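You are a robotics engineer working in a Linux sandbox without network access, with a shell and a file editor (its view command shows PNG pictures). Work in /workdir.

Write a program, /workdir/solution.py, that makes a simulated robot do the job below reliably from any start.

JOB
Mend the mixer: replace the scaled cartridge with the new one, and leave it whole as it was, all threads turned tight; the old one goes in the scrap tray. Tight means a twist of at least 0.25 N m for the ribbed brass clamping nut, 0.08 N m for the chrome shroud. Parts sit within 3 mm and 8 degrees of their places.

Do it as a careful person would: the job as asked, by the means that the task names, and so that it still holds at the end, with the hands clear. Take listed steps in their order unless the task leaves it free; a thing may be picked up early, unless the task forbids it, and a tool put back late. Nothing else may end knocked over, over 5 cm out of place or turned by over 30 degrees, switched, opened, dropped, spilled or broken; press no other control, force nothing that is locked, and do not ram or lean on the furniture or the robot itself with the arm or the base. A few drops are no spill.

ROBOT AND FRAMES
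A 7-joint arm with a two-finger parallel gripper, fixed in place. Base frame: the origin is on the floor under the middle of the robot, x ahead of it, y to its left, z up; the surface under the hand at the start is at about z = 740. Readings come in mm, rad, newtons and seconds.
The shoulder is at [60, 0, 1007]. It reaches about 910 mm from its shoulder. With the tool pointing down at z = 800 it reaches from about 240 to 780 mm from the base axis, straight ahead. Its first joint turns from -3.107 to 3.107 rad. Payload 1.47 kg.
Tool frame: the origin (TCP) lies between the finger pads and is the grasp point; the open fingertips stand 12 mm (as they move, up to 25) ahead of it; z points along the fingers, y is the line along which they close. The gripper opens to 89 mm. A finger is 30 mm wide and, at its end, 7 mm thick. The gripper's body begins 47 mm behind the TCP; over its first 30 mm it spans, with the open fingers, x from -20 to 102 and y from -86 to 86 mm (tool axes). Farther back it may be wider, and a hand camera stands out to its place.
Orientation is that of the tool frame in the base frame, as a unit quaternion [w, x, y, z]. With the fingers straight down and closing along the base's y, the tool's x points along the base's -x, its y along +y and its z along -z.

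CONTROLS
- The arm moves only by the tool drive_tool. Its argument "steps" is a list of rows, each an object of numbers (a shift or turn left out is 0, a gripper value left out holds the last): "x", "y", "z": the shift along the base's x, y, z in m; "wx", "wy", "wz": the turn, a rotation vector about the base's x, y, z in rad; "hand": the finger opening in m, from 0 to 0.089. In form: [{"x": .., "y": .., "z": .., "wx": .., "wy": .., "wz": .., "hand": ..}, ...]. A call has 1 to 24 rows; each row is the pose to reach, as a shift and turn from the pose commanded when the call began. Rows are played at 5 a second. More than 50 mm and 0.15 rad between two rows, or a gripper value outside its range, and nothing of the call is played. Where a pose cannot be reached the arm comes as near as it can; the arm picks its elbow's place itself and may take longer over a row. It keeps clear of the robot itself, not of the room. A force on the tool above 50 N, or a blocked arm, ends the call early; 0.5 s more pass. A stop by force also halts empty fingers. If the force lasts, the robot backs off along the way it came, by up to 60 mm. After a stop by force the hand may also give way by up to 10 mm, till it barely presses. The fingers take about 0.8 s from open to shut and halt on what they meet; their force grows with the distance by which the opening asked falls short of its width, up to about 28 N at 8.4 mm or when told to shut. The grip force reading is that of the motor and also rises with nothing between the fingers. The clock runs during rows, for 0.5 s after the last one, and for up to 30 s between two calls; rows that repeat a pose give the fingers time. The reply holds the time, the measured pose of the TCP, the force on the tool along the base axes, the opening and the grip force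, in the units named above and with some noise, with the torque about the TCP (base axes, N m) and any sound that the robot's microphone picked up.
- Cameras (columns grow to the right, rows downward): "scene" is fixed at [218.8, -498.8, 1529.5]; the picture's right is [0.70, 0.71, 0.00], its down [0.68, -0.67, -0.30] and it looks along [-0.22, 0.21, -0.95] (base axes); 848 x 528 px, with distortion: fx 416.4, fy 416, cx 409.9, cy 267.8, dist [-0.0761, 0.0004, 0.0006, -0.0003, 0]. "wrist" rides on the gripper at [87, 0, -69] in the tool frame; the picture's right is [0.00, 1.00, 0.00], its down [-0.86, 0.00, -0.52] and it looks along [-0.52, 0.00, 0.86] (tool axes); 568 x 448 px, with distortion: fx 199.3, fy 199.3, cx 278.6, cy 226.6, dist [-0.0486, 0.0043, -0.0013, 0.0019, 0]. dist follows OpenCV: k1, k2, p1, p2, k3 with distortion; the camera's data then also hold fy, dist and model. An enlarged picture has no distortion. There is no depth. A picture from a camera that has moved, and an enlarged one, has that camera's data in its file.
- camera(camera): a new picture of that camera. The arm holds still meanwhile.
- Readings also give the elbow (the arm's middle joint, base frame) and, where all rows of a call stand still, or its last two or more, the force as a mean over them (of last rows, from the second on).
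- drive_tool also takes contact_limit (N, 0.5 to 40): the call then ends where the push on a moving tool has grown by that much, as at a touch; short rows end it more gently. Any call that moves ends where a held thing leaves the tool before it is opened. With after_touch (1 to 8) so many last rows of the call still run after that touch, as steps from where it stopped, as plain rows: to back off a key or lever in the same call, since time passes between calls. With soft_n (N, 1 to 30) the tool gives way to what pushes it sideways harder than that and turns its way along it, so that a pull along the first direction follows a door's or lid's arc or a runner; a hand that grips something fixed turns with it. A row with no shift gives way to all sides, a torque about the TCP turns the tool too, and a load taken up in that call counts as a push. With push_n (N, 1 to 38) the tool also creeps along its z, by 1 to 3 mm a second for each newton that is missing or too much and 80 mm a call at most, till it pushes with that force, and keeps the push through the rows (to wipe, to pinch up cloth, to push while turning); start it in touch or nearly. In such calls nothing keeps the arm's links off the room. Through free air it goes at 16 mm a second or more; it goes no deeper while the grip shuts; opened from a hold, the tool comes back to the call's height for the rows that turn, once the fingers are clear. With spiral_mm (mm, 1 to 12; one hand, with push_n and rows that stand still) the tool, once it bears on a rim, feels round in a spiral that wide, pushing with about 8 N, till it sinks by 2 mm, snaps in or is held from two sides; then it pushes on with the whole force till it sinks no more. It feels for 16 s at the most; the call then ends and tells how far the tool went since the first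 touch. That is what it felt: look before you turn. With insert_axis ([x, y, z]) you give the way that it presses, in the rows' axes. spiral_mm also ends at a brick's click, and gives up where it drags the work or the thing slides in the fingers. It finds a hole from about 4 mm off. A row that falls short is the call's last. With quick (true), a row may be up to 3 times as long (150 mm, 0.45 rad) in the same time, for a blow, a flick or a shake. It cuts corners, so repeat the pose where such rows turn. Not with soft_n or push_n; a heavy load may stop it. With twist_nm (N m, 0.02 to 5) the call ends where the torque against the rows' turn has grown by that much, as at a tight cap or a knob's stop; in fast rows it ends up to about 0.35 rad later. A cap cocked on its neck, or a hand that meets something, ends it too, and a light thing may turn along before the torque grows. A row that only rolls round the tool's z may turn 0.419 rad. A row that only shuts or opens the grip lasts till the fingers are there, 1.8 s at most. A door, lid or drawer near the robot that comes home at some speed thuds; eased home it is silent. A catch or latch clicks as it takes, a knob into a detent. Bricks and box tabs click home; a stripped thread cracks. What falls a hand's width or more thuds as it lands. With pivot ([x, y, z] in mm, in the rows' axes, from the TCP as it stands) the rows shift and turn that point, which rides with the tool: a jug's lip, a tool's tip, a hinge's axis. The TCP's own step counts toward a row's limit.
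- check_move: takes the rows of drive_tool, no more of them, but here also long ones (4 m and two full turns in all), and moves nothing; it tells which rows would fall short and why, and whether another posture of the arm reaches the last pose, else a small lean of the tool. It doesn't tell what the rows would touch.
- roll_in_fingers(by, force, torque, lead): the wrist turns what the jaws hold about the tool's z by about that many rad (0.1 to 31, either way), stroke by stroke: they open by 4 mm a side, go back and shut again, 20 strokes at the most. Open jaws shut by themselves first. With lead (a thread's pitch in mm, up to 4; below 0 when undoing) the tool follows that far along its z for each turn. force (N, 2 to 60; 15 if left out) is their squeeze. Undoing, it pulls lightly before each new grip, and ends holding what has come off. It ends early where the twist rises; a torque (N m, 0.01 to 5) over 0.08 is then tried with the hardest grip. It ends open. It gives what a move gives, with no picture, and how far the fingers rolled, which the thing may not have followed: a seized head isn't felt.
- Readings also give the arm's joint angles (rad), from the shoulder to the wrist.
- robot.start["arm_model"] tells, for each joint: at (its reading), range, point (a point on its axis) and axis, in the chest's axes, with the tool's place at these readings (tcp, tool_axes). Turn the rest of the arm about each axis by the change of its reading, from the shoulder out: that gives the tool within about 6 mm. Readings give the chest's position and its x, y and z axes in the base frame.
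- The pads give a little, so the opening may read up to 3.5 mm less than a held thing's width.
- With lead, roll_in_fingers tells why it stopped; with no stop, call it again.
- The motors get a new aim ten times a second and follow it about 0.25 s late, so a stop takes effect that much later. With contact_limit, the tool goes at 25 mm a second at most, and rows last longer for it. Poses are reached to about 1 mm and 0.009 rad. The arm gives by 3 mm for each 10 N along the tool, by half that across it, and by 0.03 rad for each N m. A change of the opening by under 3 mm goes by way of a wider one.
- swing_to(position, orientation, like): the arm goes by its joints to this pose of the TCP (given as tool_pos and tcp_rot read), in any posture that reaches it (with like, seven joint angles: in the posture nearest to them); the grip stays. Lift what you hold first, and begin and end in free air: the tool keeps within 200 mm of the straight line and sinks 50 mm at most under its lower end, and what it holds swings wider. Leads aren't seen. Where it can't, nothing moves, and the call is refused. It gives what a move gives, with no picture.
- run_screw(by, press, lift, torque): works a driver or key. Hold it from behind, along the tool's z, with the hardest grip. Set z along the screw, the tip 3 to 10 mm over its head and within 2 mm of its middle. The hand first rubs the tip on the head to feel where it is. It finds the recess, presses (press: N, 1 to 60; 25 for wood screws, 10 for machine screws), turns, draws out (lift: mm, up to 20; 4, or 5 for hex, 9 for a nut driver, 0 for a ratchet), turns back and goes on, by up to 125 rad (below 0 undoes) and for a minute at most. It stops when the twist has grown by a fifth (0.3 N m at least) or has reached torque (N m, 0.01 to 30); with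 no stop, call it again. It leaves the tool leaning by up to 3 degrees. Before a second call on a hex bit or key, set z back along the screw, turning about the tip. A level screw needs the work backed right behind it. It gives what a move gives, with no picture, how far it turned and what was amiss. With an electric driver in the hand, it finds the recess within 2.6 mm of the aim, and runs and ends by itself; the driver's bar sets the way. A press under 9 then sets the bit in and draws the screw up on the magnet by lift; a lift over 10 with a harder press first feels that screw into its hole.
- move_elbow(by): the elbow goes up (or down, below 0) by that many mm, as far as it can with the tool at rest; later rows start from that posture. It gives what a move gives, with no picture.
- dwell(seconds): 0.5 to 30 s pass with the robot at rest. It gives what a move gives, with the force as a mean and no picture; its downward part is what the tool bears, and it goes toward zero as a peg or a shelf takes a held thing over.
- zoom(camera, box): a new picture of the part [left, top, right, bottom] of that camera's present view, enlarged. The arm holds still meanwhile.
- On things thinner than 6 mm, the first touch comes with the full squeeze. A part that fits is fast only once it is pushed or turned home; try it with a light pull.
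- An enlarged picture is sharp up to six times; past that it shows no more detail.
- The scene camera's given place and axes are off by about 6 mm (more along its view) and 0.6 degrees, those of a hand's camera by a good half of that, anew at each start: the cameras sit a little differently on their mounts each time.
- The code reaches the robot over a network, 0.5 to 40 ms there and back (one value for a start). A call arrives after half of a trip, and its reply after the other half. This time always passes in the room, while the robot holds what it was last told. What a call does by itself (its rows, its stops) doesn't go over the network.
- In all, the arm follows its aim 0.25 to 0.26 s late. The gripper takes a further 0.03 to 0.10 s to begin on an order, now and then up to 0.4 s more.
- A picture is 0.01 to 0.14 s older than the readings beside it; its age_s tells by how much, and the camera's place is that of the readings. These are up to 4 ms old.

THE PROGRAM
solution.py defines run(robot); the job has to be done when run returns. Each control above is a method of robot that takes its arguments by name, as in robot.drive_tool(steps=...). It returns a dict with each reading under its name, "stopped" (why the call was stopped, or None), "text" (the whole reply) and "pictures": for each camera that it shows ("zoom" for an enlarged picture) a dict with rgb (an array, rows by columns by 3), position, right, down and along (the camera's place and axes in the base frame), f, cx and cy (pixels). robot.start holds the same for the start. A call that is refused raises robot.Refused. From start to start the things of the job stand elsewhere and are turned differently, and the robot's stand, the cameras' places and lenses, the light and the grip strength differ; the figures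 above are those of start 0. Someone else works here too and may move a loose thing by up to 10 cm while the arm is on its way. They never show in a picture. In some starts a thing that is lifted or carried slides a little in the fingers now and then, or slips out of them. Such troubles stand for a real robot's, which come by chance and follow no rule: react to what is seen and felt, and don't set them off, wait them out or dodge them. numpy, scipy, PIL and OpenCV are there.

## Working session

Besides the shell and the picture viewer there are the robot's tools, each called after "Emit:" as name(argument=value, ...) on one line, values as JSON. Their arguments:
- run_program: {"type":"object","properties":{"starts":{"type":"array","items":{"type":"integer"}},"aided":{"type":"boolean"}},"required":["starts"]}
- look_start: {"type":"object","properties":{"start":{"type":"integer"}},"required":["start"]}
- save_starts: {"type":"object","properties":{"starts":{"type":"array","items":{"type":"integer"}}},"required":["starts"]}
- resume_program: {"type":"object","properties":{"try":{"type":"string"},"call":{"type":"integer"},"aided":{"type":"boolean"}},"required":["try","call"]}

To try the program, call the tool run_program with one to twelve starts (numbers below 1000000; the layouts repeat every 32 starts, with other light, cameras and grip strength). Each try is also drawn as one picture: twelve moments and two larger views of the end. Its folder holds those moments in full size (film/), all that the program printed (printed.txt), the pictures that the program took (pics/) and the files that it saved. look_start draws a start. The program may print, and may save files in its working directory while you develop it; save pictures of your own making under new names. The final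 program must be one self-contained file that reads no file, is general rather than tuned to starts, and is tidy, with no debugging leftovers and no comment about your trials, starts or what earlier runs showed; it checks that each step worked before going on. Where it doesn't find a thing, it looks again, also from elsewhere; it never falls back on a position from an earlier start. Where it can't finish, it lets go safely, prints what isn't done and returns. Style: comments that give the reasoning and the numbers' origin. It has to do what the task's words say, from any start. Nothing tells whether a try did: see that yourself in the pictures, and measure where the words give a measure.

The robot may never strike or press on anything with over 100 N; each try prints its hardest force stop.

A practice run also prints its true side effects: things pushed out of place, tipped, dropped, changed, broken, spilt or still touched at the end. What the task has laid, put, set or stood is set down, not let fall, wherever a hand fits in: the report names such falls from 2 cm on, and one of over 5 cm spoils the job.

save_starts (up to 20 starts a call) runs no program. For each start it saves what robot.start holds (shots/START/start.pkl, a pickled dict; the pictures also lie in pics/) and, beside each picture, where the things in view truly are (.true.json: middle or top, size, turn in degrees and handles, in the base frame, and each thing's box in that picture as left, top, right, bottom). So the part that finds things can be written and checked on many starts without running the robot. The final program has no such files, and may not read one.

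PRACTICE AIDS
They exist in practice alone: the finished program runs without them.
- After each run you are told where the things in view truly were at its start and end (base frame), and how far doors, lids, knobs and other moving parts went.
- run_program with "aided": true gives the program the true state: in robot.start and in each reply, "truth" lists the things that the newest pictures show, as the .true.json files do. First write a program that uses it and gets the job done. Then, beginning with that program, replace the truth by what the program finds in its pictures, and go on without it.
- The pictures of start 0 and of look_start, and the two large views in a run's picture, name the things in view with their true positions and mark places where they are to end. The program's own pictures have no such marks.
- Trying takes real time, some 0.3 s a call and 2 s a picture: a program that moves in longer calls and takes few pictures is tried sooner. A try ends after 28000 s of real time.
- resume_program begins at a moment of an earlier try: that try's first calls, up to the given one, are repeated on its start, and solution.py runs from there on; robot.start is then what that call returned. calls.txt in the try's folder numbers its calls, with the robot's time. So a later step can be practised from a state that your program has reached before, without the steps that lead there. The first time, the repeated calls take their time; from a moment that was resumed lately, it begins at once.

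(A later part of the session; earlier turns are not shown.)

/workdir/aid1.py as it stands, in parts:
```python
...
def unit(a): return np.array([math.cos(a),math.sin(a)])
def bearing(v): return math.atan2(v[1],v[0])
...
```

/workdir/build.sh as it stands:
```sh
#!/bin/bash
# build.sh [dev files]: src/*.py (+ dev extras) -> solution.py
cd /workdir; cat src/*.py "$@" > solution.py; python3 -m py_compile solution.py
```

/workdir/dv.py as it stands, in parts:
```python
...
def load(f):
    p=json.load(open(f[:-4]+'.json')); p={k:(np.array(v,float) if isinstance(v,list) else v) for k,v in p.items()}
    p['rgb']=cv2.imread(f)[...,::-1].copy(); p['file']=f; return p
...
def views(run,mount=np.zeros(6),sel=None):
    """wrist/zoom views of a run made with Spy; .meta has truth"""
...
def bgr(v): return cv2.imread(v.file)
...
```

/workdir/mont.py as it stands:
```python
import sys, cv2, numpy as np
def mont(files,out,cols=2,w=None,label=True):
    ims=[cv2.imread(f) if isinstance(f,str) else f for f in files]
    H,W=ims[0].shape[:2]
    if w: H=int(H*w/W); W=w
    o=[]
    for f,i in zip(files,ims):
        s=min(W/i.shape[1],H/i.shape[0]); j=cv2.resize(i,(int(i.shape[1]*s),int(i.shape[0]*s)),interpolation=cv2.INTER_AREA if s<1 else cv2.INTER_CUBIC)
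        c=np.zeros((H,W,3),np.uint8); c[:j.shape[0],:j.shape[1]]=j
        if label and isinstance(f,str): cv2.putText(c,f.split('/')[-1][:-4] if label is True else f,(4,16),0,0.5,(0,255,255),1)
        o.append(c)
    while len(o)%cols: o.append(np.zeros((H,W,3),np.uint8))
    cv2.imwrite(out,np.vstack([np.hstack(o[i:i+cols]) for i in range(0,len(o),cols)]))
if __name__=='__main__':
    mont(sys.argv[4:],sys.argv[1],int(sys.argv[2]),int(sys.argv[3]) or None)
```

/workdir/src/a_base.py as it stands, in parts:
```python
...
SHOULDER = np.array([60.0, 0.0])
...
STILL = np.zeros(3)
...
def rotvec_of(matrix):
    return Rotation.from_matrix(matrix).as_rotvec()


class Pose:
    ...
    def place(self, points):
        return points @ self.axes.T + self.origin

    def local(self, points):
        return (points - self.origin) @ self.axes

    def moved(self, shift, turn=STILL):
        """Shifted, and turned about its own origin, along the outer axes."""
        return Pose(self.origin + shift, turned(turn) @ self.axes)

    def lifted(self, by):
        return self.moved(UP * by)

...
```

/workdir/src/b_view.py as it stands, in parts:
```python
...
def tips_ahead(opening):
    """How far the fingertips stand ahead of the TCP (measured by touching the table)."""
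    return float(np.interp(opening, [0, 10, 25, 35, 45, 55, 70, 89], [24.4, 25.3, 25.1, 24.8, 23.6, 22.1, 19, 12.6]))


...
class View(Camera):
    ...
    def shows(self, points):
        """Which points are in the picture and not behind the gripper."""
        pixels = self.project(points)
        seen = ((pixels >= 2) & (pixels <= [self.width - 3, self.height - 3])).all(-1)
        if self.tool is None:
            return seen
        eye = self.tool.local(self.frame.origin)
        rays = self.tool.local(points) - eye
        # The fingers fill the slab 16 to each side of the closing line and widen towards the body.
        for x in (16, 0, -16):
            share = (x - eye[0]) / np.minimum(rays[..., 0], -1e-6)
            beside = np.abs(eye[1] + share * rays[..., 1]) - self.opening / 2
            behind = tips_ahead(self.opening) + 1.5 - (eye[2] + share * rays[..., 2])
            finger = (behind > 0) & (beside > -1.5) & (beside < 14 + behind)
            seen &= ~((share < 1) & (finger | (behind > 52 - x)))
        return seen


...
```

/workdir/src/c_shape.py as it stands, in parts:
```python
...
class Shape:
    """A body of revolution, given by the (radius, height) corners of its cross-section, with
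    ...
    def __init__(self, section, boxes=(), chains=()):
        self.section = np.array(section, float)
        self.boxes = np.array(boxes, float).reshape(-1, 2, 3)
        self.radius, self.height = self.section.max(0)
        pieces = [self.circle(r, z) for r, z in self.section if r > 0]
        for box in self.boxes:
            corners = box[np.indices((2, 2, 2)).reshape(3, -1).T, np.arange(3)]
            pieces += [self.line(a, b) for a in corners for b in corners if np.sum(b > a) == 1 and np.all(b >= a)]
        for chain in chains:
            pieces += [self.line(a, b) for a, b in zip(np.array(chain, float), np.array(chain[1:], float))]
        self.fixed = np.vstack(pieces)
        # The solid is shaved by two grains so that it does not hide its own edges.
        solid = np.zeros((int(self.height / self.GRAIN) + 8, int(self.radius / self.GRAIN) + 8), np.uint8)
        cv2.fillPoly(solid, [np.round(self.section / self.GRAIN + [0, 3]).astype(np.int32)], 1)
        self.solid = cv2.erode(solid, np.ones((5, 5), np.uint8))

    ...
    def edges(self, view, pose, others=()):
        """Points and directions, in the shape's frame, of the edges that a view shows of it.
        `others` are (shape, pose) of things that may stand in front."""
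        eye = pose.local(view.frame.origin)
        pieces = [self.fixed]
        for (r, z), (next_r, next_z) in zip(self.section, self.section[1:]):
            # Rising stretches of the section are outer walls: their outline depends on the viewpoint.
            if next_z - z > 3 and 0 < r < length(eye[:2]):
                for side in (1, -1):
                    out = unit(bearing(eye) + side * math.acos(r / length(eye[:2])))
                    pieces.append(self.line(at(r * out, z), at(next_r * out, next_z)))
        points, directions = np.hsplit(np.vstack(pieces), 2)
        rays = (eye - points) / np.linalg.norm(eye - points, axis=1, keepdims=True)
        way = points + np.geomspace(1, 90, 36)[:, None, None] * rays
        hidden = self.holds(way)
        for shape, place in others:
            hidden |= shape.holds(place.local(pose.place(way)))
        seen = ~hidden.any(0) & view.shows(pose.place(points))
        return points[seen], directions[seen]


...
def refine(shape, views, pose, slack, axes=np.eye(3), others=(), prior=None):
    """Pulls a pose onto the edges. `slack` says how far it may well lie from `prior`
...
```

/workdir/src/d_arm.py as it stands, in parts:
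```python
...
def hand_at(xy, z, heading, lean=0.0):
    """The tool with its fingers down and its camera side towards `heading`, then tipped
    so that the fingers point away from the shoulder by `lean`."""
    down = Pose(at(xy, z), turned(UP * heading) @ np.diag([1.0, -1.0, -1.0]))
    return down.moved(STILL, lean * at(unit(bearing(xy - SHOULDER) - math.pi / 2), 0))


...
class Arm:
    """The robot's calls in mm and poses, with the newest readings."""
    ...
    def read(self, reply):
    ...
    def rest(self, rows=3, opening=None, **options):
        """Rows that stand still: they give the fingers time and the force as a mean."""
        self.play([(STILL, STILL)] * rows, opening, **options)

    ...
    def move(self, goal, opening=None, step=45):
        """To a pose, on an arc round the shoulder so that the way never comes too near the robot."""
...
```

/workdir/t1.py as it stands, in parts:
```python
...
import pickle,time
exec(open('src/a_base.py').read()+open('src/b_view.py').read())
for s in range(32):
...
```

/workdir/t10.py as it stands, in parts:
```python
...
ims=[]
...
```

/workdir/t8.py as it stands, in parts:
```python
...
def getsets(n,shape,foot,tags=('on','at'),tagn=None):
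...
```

View /workdir/v/a.png

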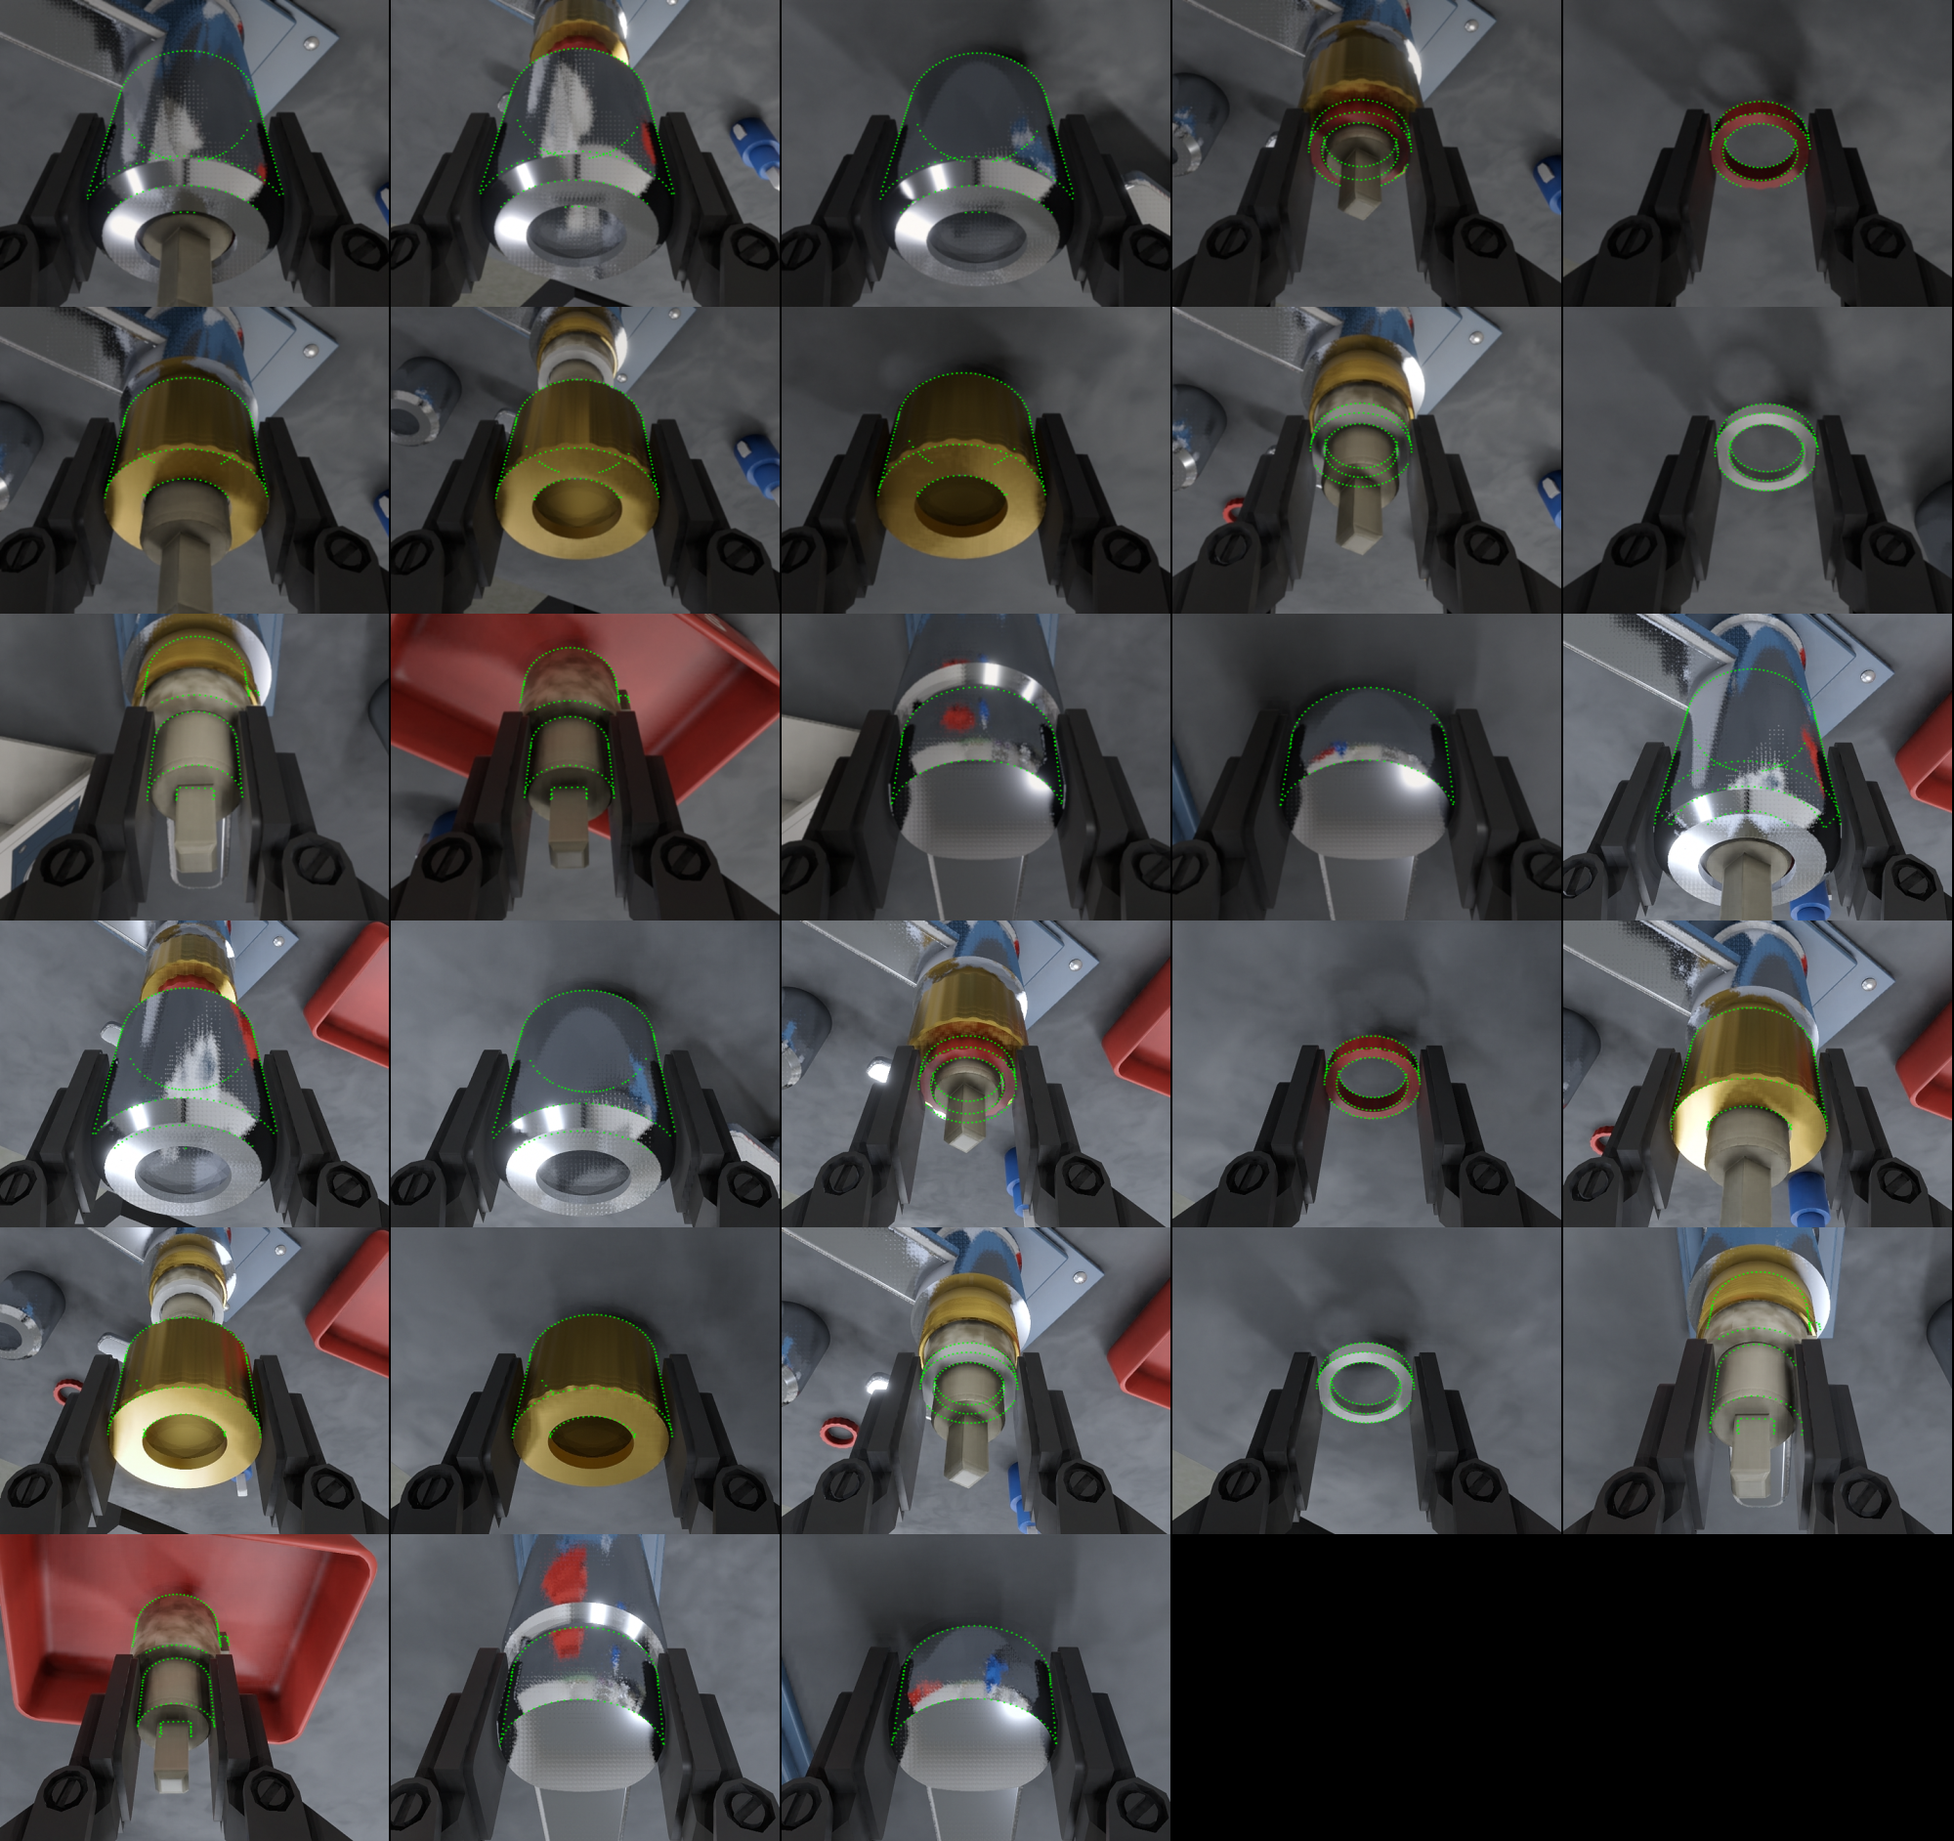

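```bash
cd /workdir; python3 - <<'E'
s=open('src/b_view.py').read()
old=s[s.index("        # The fingers fill the slab 16"):s.index("        return seen\n\n\nclass Map")]
new='''        # The fingers fill the slab 16 to each side of the closing line and widen towards the palm.
        for x in (16, 0, -16):
            share = (x - eye[0]) / np.minimum(rays[..., 0], -1e-6)
            beside = np.abs(eye[1] + share * rays[..., 1]) - self.opening / 2
            ahead = eye[2] + share * rays[..., 2]
            behind = tips_ahead(self.opening) + 1.5 - ahead
            finger = (behind > 0) & (beside > -0.5 - np.maximum(behind - 42, 0)) & (beside < 14 + behind)
            seen &= ~((share < 1) & (finger | (ahead < -42)))
'''
open('src/b_view.py','w').write(s.replace(old,new))
s=open('src/c_shape.py').read()
s=s.replace("way = points + np.geomspace(1, 90, 36)[:, None, None] * rays","way = points + np.concatenate([np.arange(1, 10, 0.7), np.arange(10, 80, 1.4)])[:, None, None] * rays")
s=s.replace("""        # The solid is shaved by two grains so that it does not hide its own edges.""","""        # The solid is shaved by a grain so that it does not hide its own edges.""").replace("np.ones((5, 5), np.uint8))","np.ones((3, 3), np.uint8))")
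open('src/c_shape.py','w').write(s)
E
cat > t11.py <<'E'
from dv import *
import pickle
CAL=pickle.load(open('data/cal17.pkl','rb')); ims=[]
for run,(P,mount) in CAL.items():
  V=views(run,mount)
  for i in (1,10,19,52):
    v=V[i]; im=bgr(v); u=np.stack(np.meshgrid(np.arange(568),np.arange(448)),-1).astype(np.float32)
    n=cv2.undistortPoints(u.reshape(-1,1,2),np.array([[v.focal[0],0,v.centre[0]],[0,v.focal[1],v.centre[1]],[0,0,1]]),v.dist).reshape(448,568,2)
    m=v.shows(v.frame.place(np.dstack([n,np.ones((448,568))])*400))
    im=cv2.convertScaleAbs(im,alpha=1.8); im[cv2.Canny(m.astype(np.uint8)*255,50,100)>0]=(0,255,0); ims.append(im)
mont(ims,'v/b.png',4,480)
E
python3 t11.py; python3 t10.py
```

```text
start12 e shroud exp [ 0.18 -0.07 40.5 ] loose [ 0.57 -0.32 40.37 -0.07  0.75  0.  ] tight [ 0.2  -0.3  40.5  -0.11  0.52 -0.  ] [0.6] 0.3s
start12 e shroud exp [ 0.18 -0.07 40.5 ] loose [ 1.13 -0.18 41.7  -0.18  0.99  0.  ] tight [ 0.17 -0.24 42.03 -0.17  0.45  0.  ] [0.64] 0.3s
start12 e shroud exp [ 0.18 -0.07 40.5 ] loose [ 1.34 -0.16 40.13 -0.02  1.07  0.  ] tight [ 0.18 -0.26 40.63 -0.01  0.52  0.  ] [0.67] 0.4s
      set down at [ 1.   -1.08 40.14] 0.0
start12 top ring exp [ 0.26 -0.03 25.6 ] loose [ 0.67 -0.25 24.54 -0.15 -0.03  0.  ] tight [ 0.27 -0.22 24.92 -0.05 -0.19 -0.  ] [0.52] 0.3s
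start12 top ring exp [ 0.26 -0.03 25.6 ] loose [-0.63 -0.29 25.69  0.14 -1.    0.  ] tight [ 0.25 -0.28 24.8   0.05 -0.37  0.  ] [0.91] 0.2s
      set down at [ 0.77  4.23 25.67] 0.0
start12 ping nut exp [ 0.44 -0.17 31.3 ] loose [ 0.72 -0.38 30.71 -0.09  1.11  0.  ] tight [ 0.39 -0.33 30.88 -0.12  0.88  0.  ] [0.68] 0.3s
start12 ping nut exp [ 0.44 -0.17 31.3 ] loose [-0.24 -0.18 32.05 -0.41  0.34 -0.  ] tight [ 0.43 -0.24 31.75 -0.19  0.81  0.  ] [0.84] 0.3s
start12 ping nut exp [ 0.44 -0.17 31.3 ] loose [ 0.2  -0.2  31.14 -0.35 -0.25 -0.  ] tight [ 0.42 -0.38 31.23 -0.06  0.21  0.  ] [0.78] 0.4s
      set down at [ 0.83  1.71 31.14] 0.0
start12 p washer exp [ 0.54 -0.17 25.8 ] loose [-0.04 -0.39 27.58  0.    2.24  0.  ] tight [ 0.56 -0.34 26.06  0.    0.14  0.  ] [0.45] 0.3s
start12 p washer exp [ 0.54 -0.17 25.8 ] loose [ 0.75 -0.34 25.72 -0.11 -0.13  0.  ] tight [ 0.58 -0.34 25.92 -0.06 -0.3   0.  ] [0.89] 0.1s
      set down at [ 3.45  0.1  25.73] 0.0
start12 artridge exp [ 0.13 -0.77 59.9 ] loose [ 0.79 -0.64 57.07  0.53 -0.45 -2.13] tight [ 0.08 -0.49 58.47  0.4  -0.47 -2.09] [0.54] 0.4s
start12 artridge exp [ 0.13 -0.77 59.9 ] loose [ 0.1  -0.8  58.68  0.61 -0.29 -1.66] tight [ 0.12 -0.73 58.68  0.53 -0.25 -1.45] [0.65] 0.2s
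      set down at [-0.45 -2.69 58.67] 1.6133817808300281
start12 er lever exp [-1.33 -0.62 26.1 ] loose [-0.16 -0.35 25.72  0.22  2.59  0.14] tight [-1.33 -0.53 26.73  0.05  0.59 -0.4 ] [0.63] 0.4s
start12 er lever exp [-1.33 -0.62 26.1 ] loose [-1.6  -0.39 26.49 -0.08  2.9  -0.14] tight [-1.4  -0.61 26.12  0.17  2.67 -0.24] [0.73] 0.2s
      set down at [-2.84 -0.48 26.49] 0.5699461394123683
start3 e shroud exp [ 0.5  -0.26 40.6 ] loose [ 1.29 -0.56 40.61 -0.27  0.58  0.  ] tight [ 0.53 -0.63 40.88 -0.25  0.2   0.  ] [0.58] 0.2s
start3 e shroud exp [ 0.5  -0.26 40.6 ] loose [ 2.   -0.43 40.3  -0.62  1.25  0.  ] tight [ 0.51 -0.68 40.88 -0.42  0.56  0.  ] [0.67] 0.3s
start3 e shroud exp [ 0.5  -0.26 40.6 ] loose [ 1.13 -0.3  40.5  -0.49  2.1  -0.  ] tight [ 0.45 -0.48 40.81 -0.38  1.82  0.  ] [0.64] 0.4s
      set down at [-0.7   0.57 40.51] 0.0
start3 top ring exp [ 0.29 -0.71 25.5 ] loose [ 1.86 -0.92 24.91 -0.04  0.45 -0.  ] tight [ 0.3  -0.77 26.34 -0.02 -0.53  0.  ] [0.53] 0.3s
start3 top ring exp [ 0.29 -0.71 25.5 ] loose [-0.63 -0.8  27.14  0.01 -1.23 -0.  ] tight [ 0.26 -0.84 26.28 -0.01 -0.4   0.  ] [0.9] 0.2s
      set down at [ 1.08 -0.25 27.14] 0.0
start3 ping nut exp [ 0.49 -0.3  32.1 ] loose [ 1.13 -0.44 31.79 -0.13  0.53  0.  ] tight [ 0.58 -0.35 31.91 -0.15 -0.04 -0.  ] [0.65] 0.3s
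start3 ping nut exp [ 0.49 -0.3  32.1 ] loose [-0.18 -0.67 32.22 -0.06  0.32  0.  ] tight [ 0.47 -0.52 31.87 -0.17  0.64 -0.  ] [0.92] 0.3s
start3 ping nut exp [ 0.49 -0.3  32.1 ] loose [ 0.45 -0.64 32.26 -0.08  0.88  0.  ] tight [ 0.49 -0.59 32.24 -0.07  0.7  -0.  ] [0.84] 0.4s
      set down at [-0.3   0.1  32.26] 0.0
start3 p washer exp [-0.16 -0.61 26.2 ] loose [-0.27 -0.69 27.01  0.19  1.21 -0.  ] tight [-0.13 -0.66 26.35  0.03 -0.13 -0.  ] [0.5] 0.2s
start3 p washer exp [-0.16 -0.61 26.2 ] loose [ 0.05 -0.63 26.23 -0.02  0.01 -0.  ] tight [-0.12 -0.64 26.39 -0.01 -0.17 -0.  ] [0.91] 0.1s
      set down at [-0.86  0.14 26.23] 0.0
start3 artridge exp [-0.84  0.66 61.2 ] loose [ 3.92  0.49 59.27 -0.22  2.16 -1.26] tight [-0.82  0.63 60.61 -0.08 -1.   -1.69] [0.45] 0.4s
start3 artridge exp [-0.84  0.66 61.2 ] loose [-1.02 -0.49 60.44  0.64 -0.33 -1.32] tight [-0.88  0.44 60.31 -0.17 -0.36 -2.42] [0.54] 0.3s
      set down at [ 1.09 -0.8  60.44] -0.3399262605286654
start3 er lever exp [-0.78  0.4  26.1 ] loose [-2.19  0.3  27.66  0.08 -0.12  1.32] tight [-0.81  0.58 27.14  0.07  0.63  2.17] [0.53] 0.4s
start3 er lever exp [-0.78  0.4  26.1 ] loose [-0.99 -0.57 26.27 -0.    2.69 -0.04] tight [-0.81 -0.06 25.7  -0.34  2.16  0.41] [0.73] 0.4s
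      set down at [-0.53 -0.31 26.27] 0.09560653199046468Traceback (most recent call last):
  File "/workdir/t11.py", line 10, in <module>
    im=cv2.convertScaleAbs(im,alpha=1.8); im[cv2.Canny(m.astype(np.uint8)*255,50,100)>0]=(0,255,0); ims.append(im)
                                          ~~^^^^^^^^^^^^^^^^^^^^^^^^^^^^^^^^^^^^^^^^^^^^
IndexError: boolean index did not match indexed array along axis 0; size of axis is 447 but size of corresponding boolean axis is 448
```

View /workdir/v/b.png

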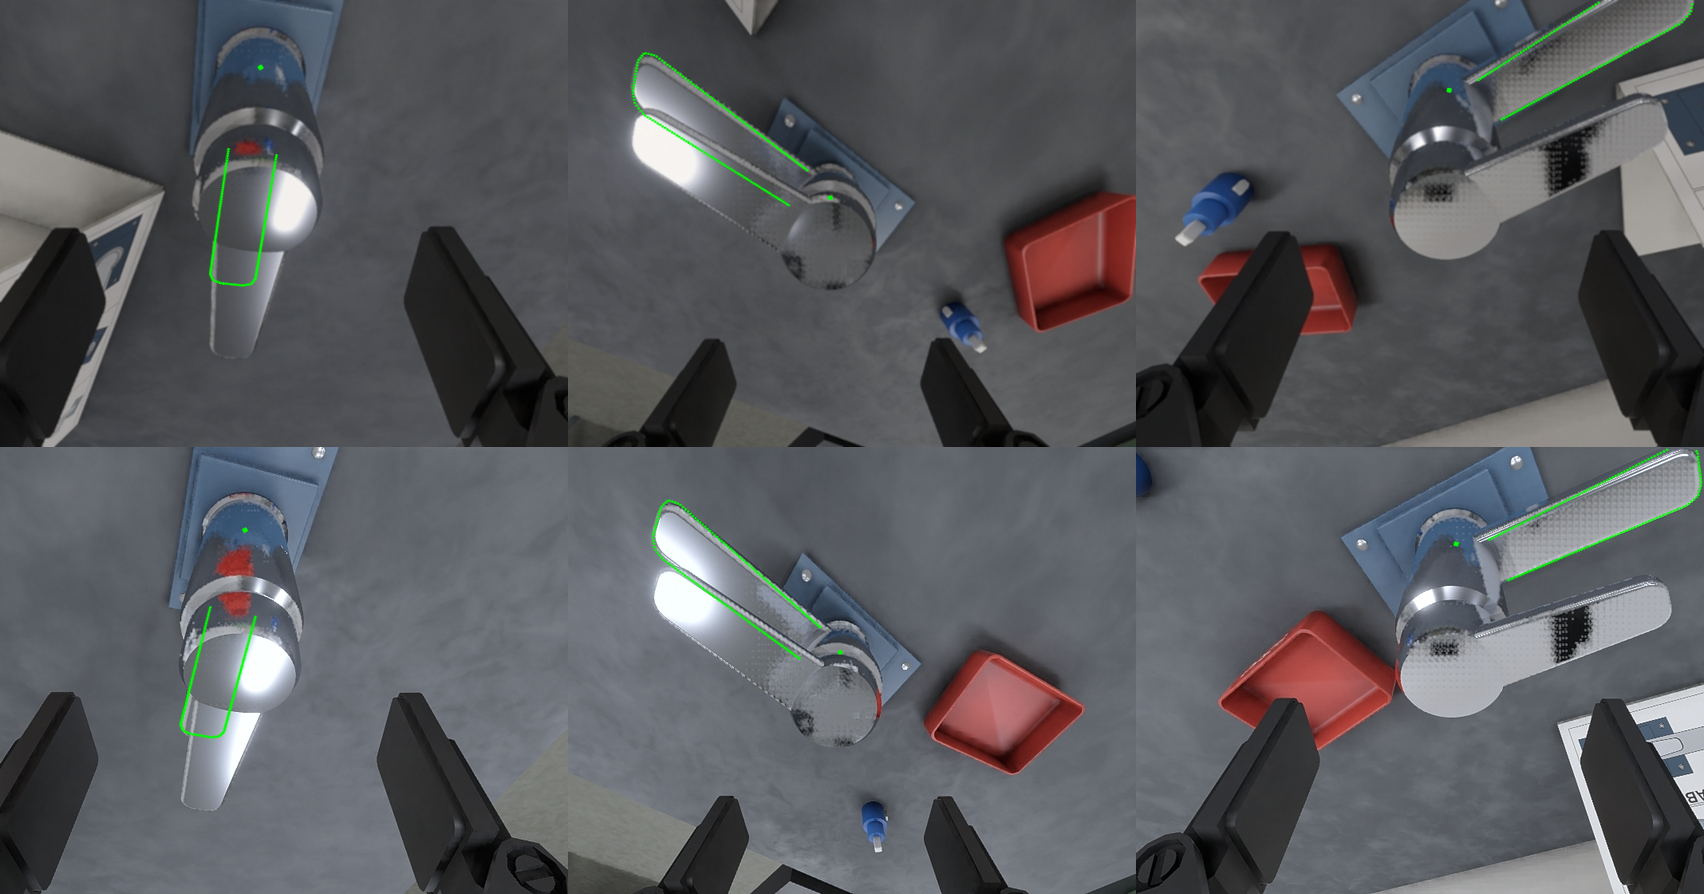

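```bash
cd /workdir; sed -i 's/np.arange(568),np.arange(448)/np.arange(v.width),np.arange(v.height)/; s/reshape(448,568,2)/reshape(v.height,v.width,2)/; s/np.ones((448,568))/np.ones((v.height,v.width))/' t11.py; python3 t11.py
```

```text
(no output)
```

View /workdir/v/b.png

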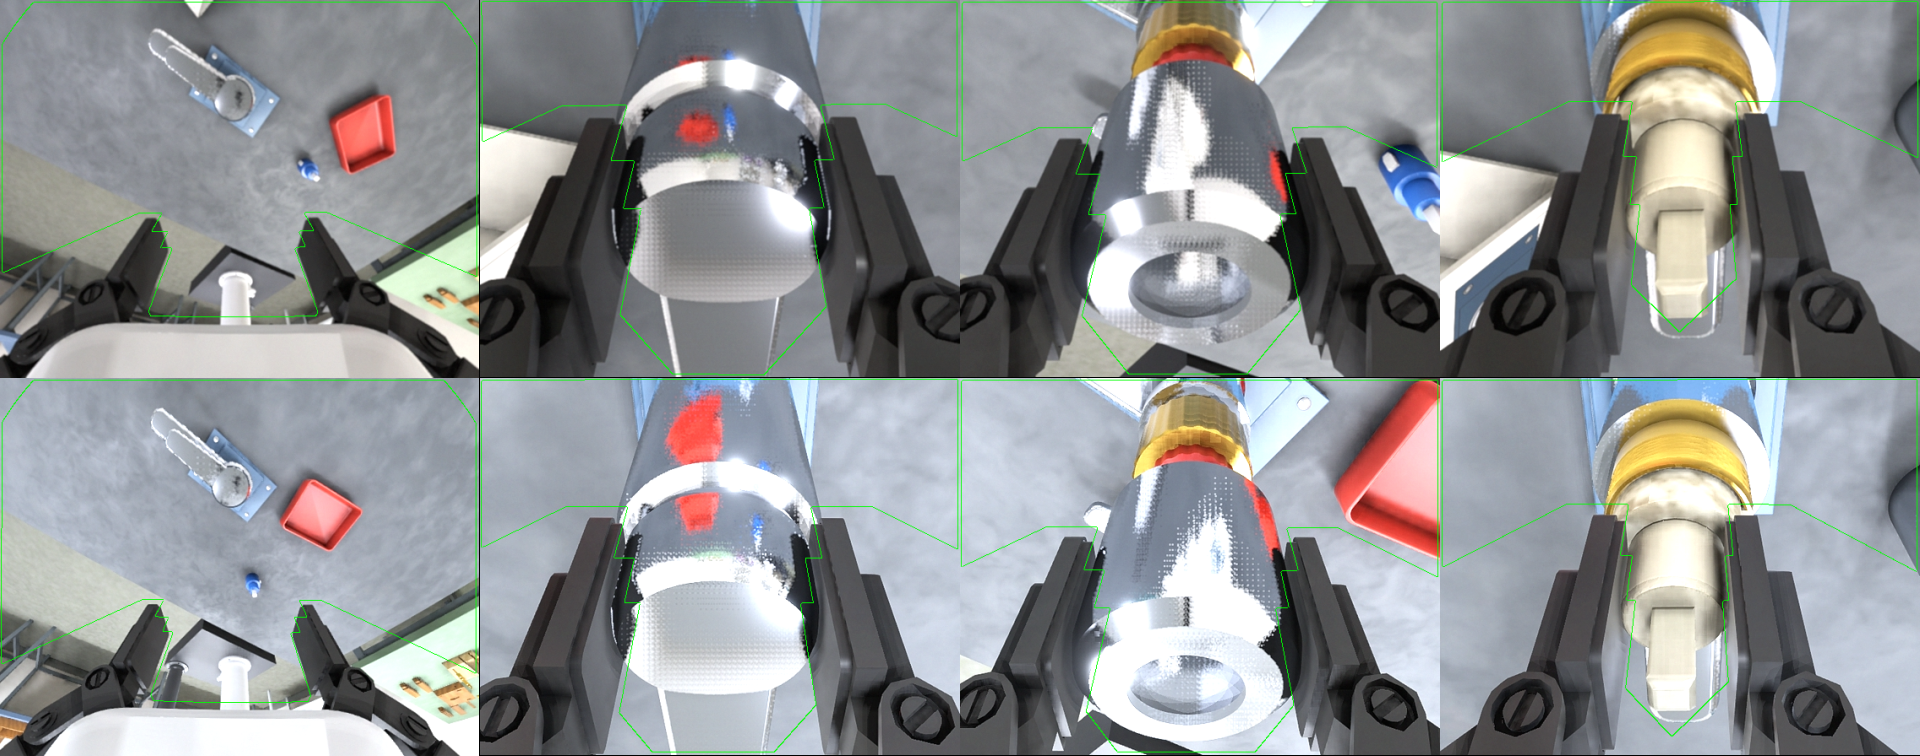

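```bash
cd /workdir; python3 - <<'E'
s=open('src/b_view.py').read()
s=s.replace("(beside > -0.5 - np.maximum(behind - 42, 0))","(beside > -0.5)")
open('src/b_view.py','w').write(s)
E
cat > dev/e_chk.py <<'E'
def run(robot):
    a=Arm(robot); b=bearing(a.tool.xy-SHOULDER)
    a.move(hand_at(SHOULDER+450*unit(b),1000,b)); a.rest(2)
    def chk(g):
        rows=[(g.lifted(100).origin-a.tool.origin,rotvec_of(g.axes@a.tool.axes.T)),(g.origin-a.tool.origin,rotvec_of(g.axes@a.tool.axes.T))]
        return robot.check_move(steps=[dict(zip(("x","y","z","wx","wy","wz"),map(float,(*(s/1000),*t)))) for s,t in rows])
    o=chk(hand_at(SHOULDER+500*unit(b),775,b)); print({k:v for k,v in o.items()})
    o=chk(hand_at(SHOULDER+900*unit(b),775,b)); print({k:v for k,v in o.items()}); ok=chk(hand_at(SHOULDER+500*unit(b),775,b))['text']
    for r in (400,480,560,640,720):
        print(r,[(l,chk(hand_at(SHOULDER+r*unit(b),775,b,math.radians(l)))['text']==ok) for l in (-30,-20,55,60,65,70,75,80)])
    print(chk(hand_at(SHOULDER+480*unit(b),775,b,1.3))['text'])
    for r in (400,520,620):
        out=[]
        for h in (-2.4,-1.6,-.8,.8,1.6,2.4):
            g=hand_at(SHOULDER+r*unit(b),775,b+h); g=g.moved(STILL,g.axes[:,1]*.45); out.append((h,round(g.axes[2,0],2),chk(g)['text']==ok))
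        print(r,out)
E
./build.sh dev/e_chk.py
cat > t12.py <<'E'
from t10 import *
E
cat > t12.py <<'E'
from t8 import *
half=[(18,12.2,24.7),(72.8,9,28.6),(77,7.2,29.1),(78.8,3,29.3)]
sh=Shape([(0,0),(21.8,0.5),(20.4,24.9),(0,25)])
for V,p in getsets('chrome mixer lever',sh,875):
    q=refine(sh,V,p,[3,3,3,.1,.1,0],p.axes); print(p.local(q.place(np.array([0,0,25.]))),np.degrees(rotvec_of(q.axes@p.axes.T)@p.axes),V[0].truth['chrome mixer lever'])
E
python3 t12.py
```

```text
[-0.46 -0.39 24.73] [ 0.79  0.72 -0.  ] {'name': 'chrome mixer lever', 'centre': [429.0, -515.0, 891.0], 'size': [101.0, 43.0, 31.0], 'yaw': -180.0, 'tilt': 3, 'foot_top_z': [872.0, 909.0]}
[ 0.89 -0.2  23.83] [1.26 0.55 0.  ] {'name': 'chrome mixer lever', 'centre': [361.0, -407.0, 756.0], 'size': [101.0, 43.0, 31.0], 'yaw': 180.0, 'tilt': 0, 'foot_top_z': [740.0, 771.0]}
[ 0.13  0.09 24.72] [ 0.13  2.87 -0.  ] {'name': 'chrome mixer lever', 'centre': [565.0, 429.0, 891.0], 'size': [101.0, 43.0, 31.0], 'yaw': -90.0, 'tilt': 3, 'foot_top_z': [872.0, 909.0]}
[-0.36 -0.24 24.06] [ 0.94 -0.37  0.  ] {'name': 'chrome mixer lever', 'centre': [454.0, 358.0, 756.0], 'size': [101.0, 43.0, 31.0], 'yaw': -90.0, 'tilt': 0, 'foot_top_z': [740.0, 771.0]}
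```

Emit:
run_program(starts=[3], aided=true)

```text
start 3: the program ran to its end; ended at 10 s after 65 calls; force stops 0; side effects: none; picture: runs/020_start3/film.png
truly, at the start (base frame, mm): new cartridge middle [415.0, 219.0, 776.0], turned 45.0 degrees; chrome mixer lever middle [565.0, 429.0, 891.0], turned -90.0 degrees; chrome shroud middle [565.0, 400.0, 847.0], turned -90.0 degrees; scrap top [622.0, 220.0, 744.0], turned -77.0 degrees
truly, at the end (base frame, mm): new cartridge middle [415.0, 219.0, 776.0], turned 45.0 degrees; chrome mixer lever middle [565.0, 429.0, 891.0], turned -90.0 degrees; chrome shroud middle [565.0, 400.0, 847.0], turned -90.0 degrees; scrap top [622.0, 220.0, 744.0], turned -77.0 degrees; scrap tray middle [622.0, 220.0, 757.0], turned -77.0 degrees
ome shroud', 'centre': [565.0, 400.0, 847.0], 'size': [53.0, 53.0, 54.0], 'yaw': -90.0, 'tilt': 0, 'foot_top_z': [820.0, 875.0]}, {'name': 'scrap', 'top': [622.0, 220.0, 744.0], 'size': [124.0, 94.0], 'yaw': -77.0}, {'name': 'scrap tray', 'centre': [622.0, 220.0, 757.0], 'size': [130.0, 100.0, 35.0], 'yaw': -77.0, 'tilt': 0, 'foot_top_z': [740.0, 775.0]}], 'pictures': {}}
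{'stopped': None, 'text': 'would fall short: row 1, 2 (row 1: the arm is stretched; short by 205.0 mm and 0.0 rad; no clear posture reaches the last pose from here)', 'would fall short': 'row 1, 2 (row 1: the arm is stretched; short by 205.0 mm and 0.0 rad; no clear posture reaches the last pose from here)', 'truth': [{'name': 'new cartridge', 'centre': [415.0, 219.0, 776.0], 'size': [35.0, 38.0, 72.0], 'yaw': 45.0, 'tilt': 0, 'foot_top_z': [740.0, 812.0]}, {'name': 'chrome mixer lever', 'centre': [565.0, 429.0, 891.0], 'size': [101.0, 43.0, 31.0], 'yaw': -90.0, 'tilt': 3, 'foot_top_z': [872.0, 909.0]}, {'name': 'chrome shroud', 'centre': [565.0, 400.0, 847.0], 'size': [53.0, 53.0, 54.0], 'yaw': -90.0, 'tilt': 0, 'foot_top_z': [820.0, 875.0]}, {'name': 'scrap', 'top': [622.0, 220.0, 744.0], 'size': [124.0, 94.0], 'yaw': -77.0}, {'name': 'scrap tray', 'centre': [622.0, 220.0, 757.0], 'size': [130.0, 100.0, 35.0], 'yaw': -77.0, 'tilt': 0, 'foot_top_z': [740.0, 775.0]}], 'pictures': {}}
400 [(-30, True), (-20, True), (55, True), (60, True), (65, True), (70, False), (75, False), (80, False)]
480 [(-30, True), (-20, True), (55, True), (60, True), (65, True), (70, True), (75, True), (80, True)]
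560 [(-30, True), (-20, True), (55, True), (60, True), (65, True), (70, True), (75, True), (80, True)]
640 [(-30, False), (-20, False), (55, True), (60, True), (65, True), (70, True), (75, True), (80, True)]
720 [(-30, False), (-20, False), (55, True), (60, True), (65, True), (70, True), (75, True), (80, True)]
every row is in reach
400 [(-2.4, np.float64(0.43), True), (-1.6, np.float64(0.43), True), (-0.8, np.float64(0.43), True), (0.8, np.float64(0.43), True), (1.6, np.float64(0.43), True), (2.4, np.float64(0.43), True)]
520 [(-2.4, np.float64(0.43), True), (-1.6, np.float64(0.43), True), (-0.8, np.float64(0.43), True), (0.8, np.float64(0.43), True), (1.6, np.float64(0.43), True), (2.4, np.float64(0.43), True)]
620 [(-2.4, np.float64(0.43), True), (-1.6, np.float64(0.43), True), (-0.8, np.float64(0.43), True), (0.8, np.float64(0.43), True), (1.6, np.float64(0.43), True), (2.4, np.float64(0.43), True)]
```

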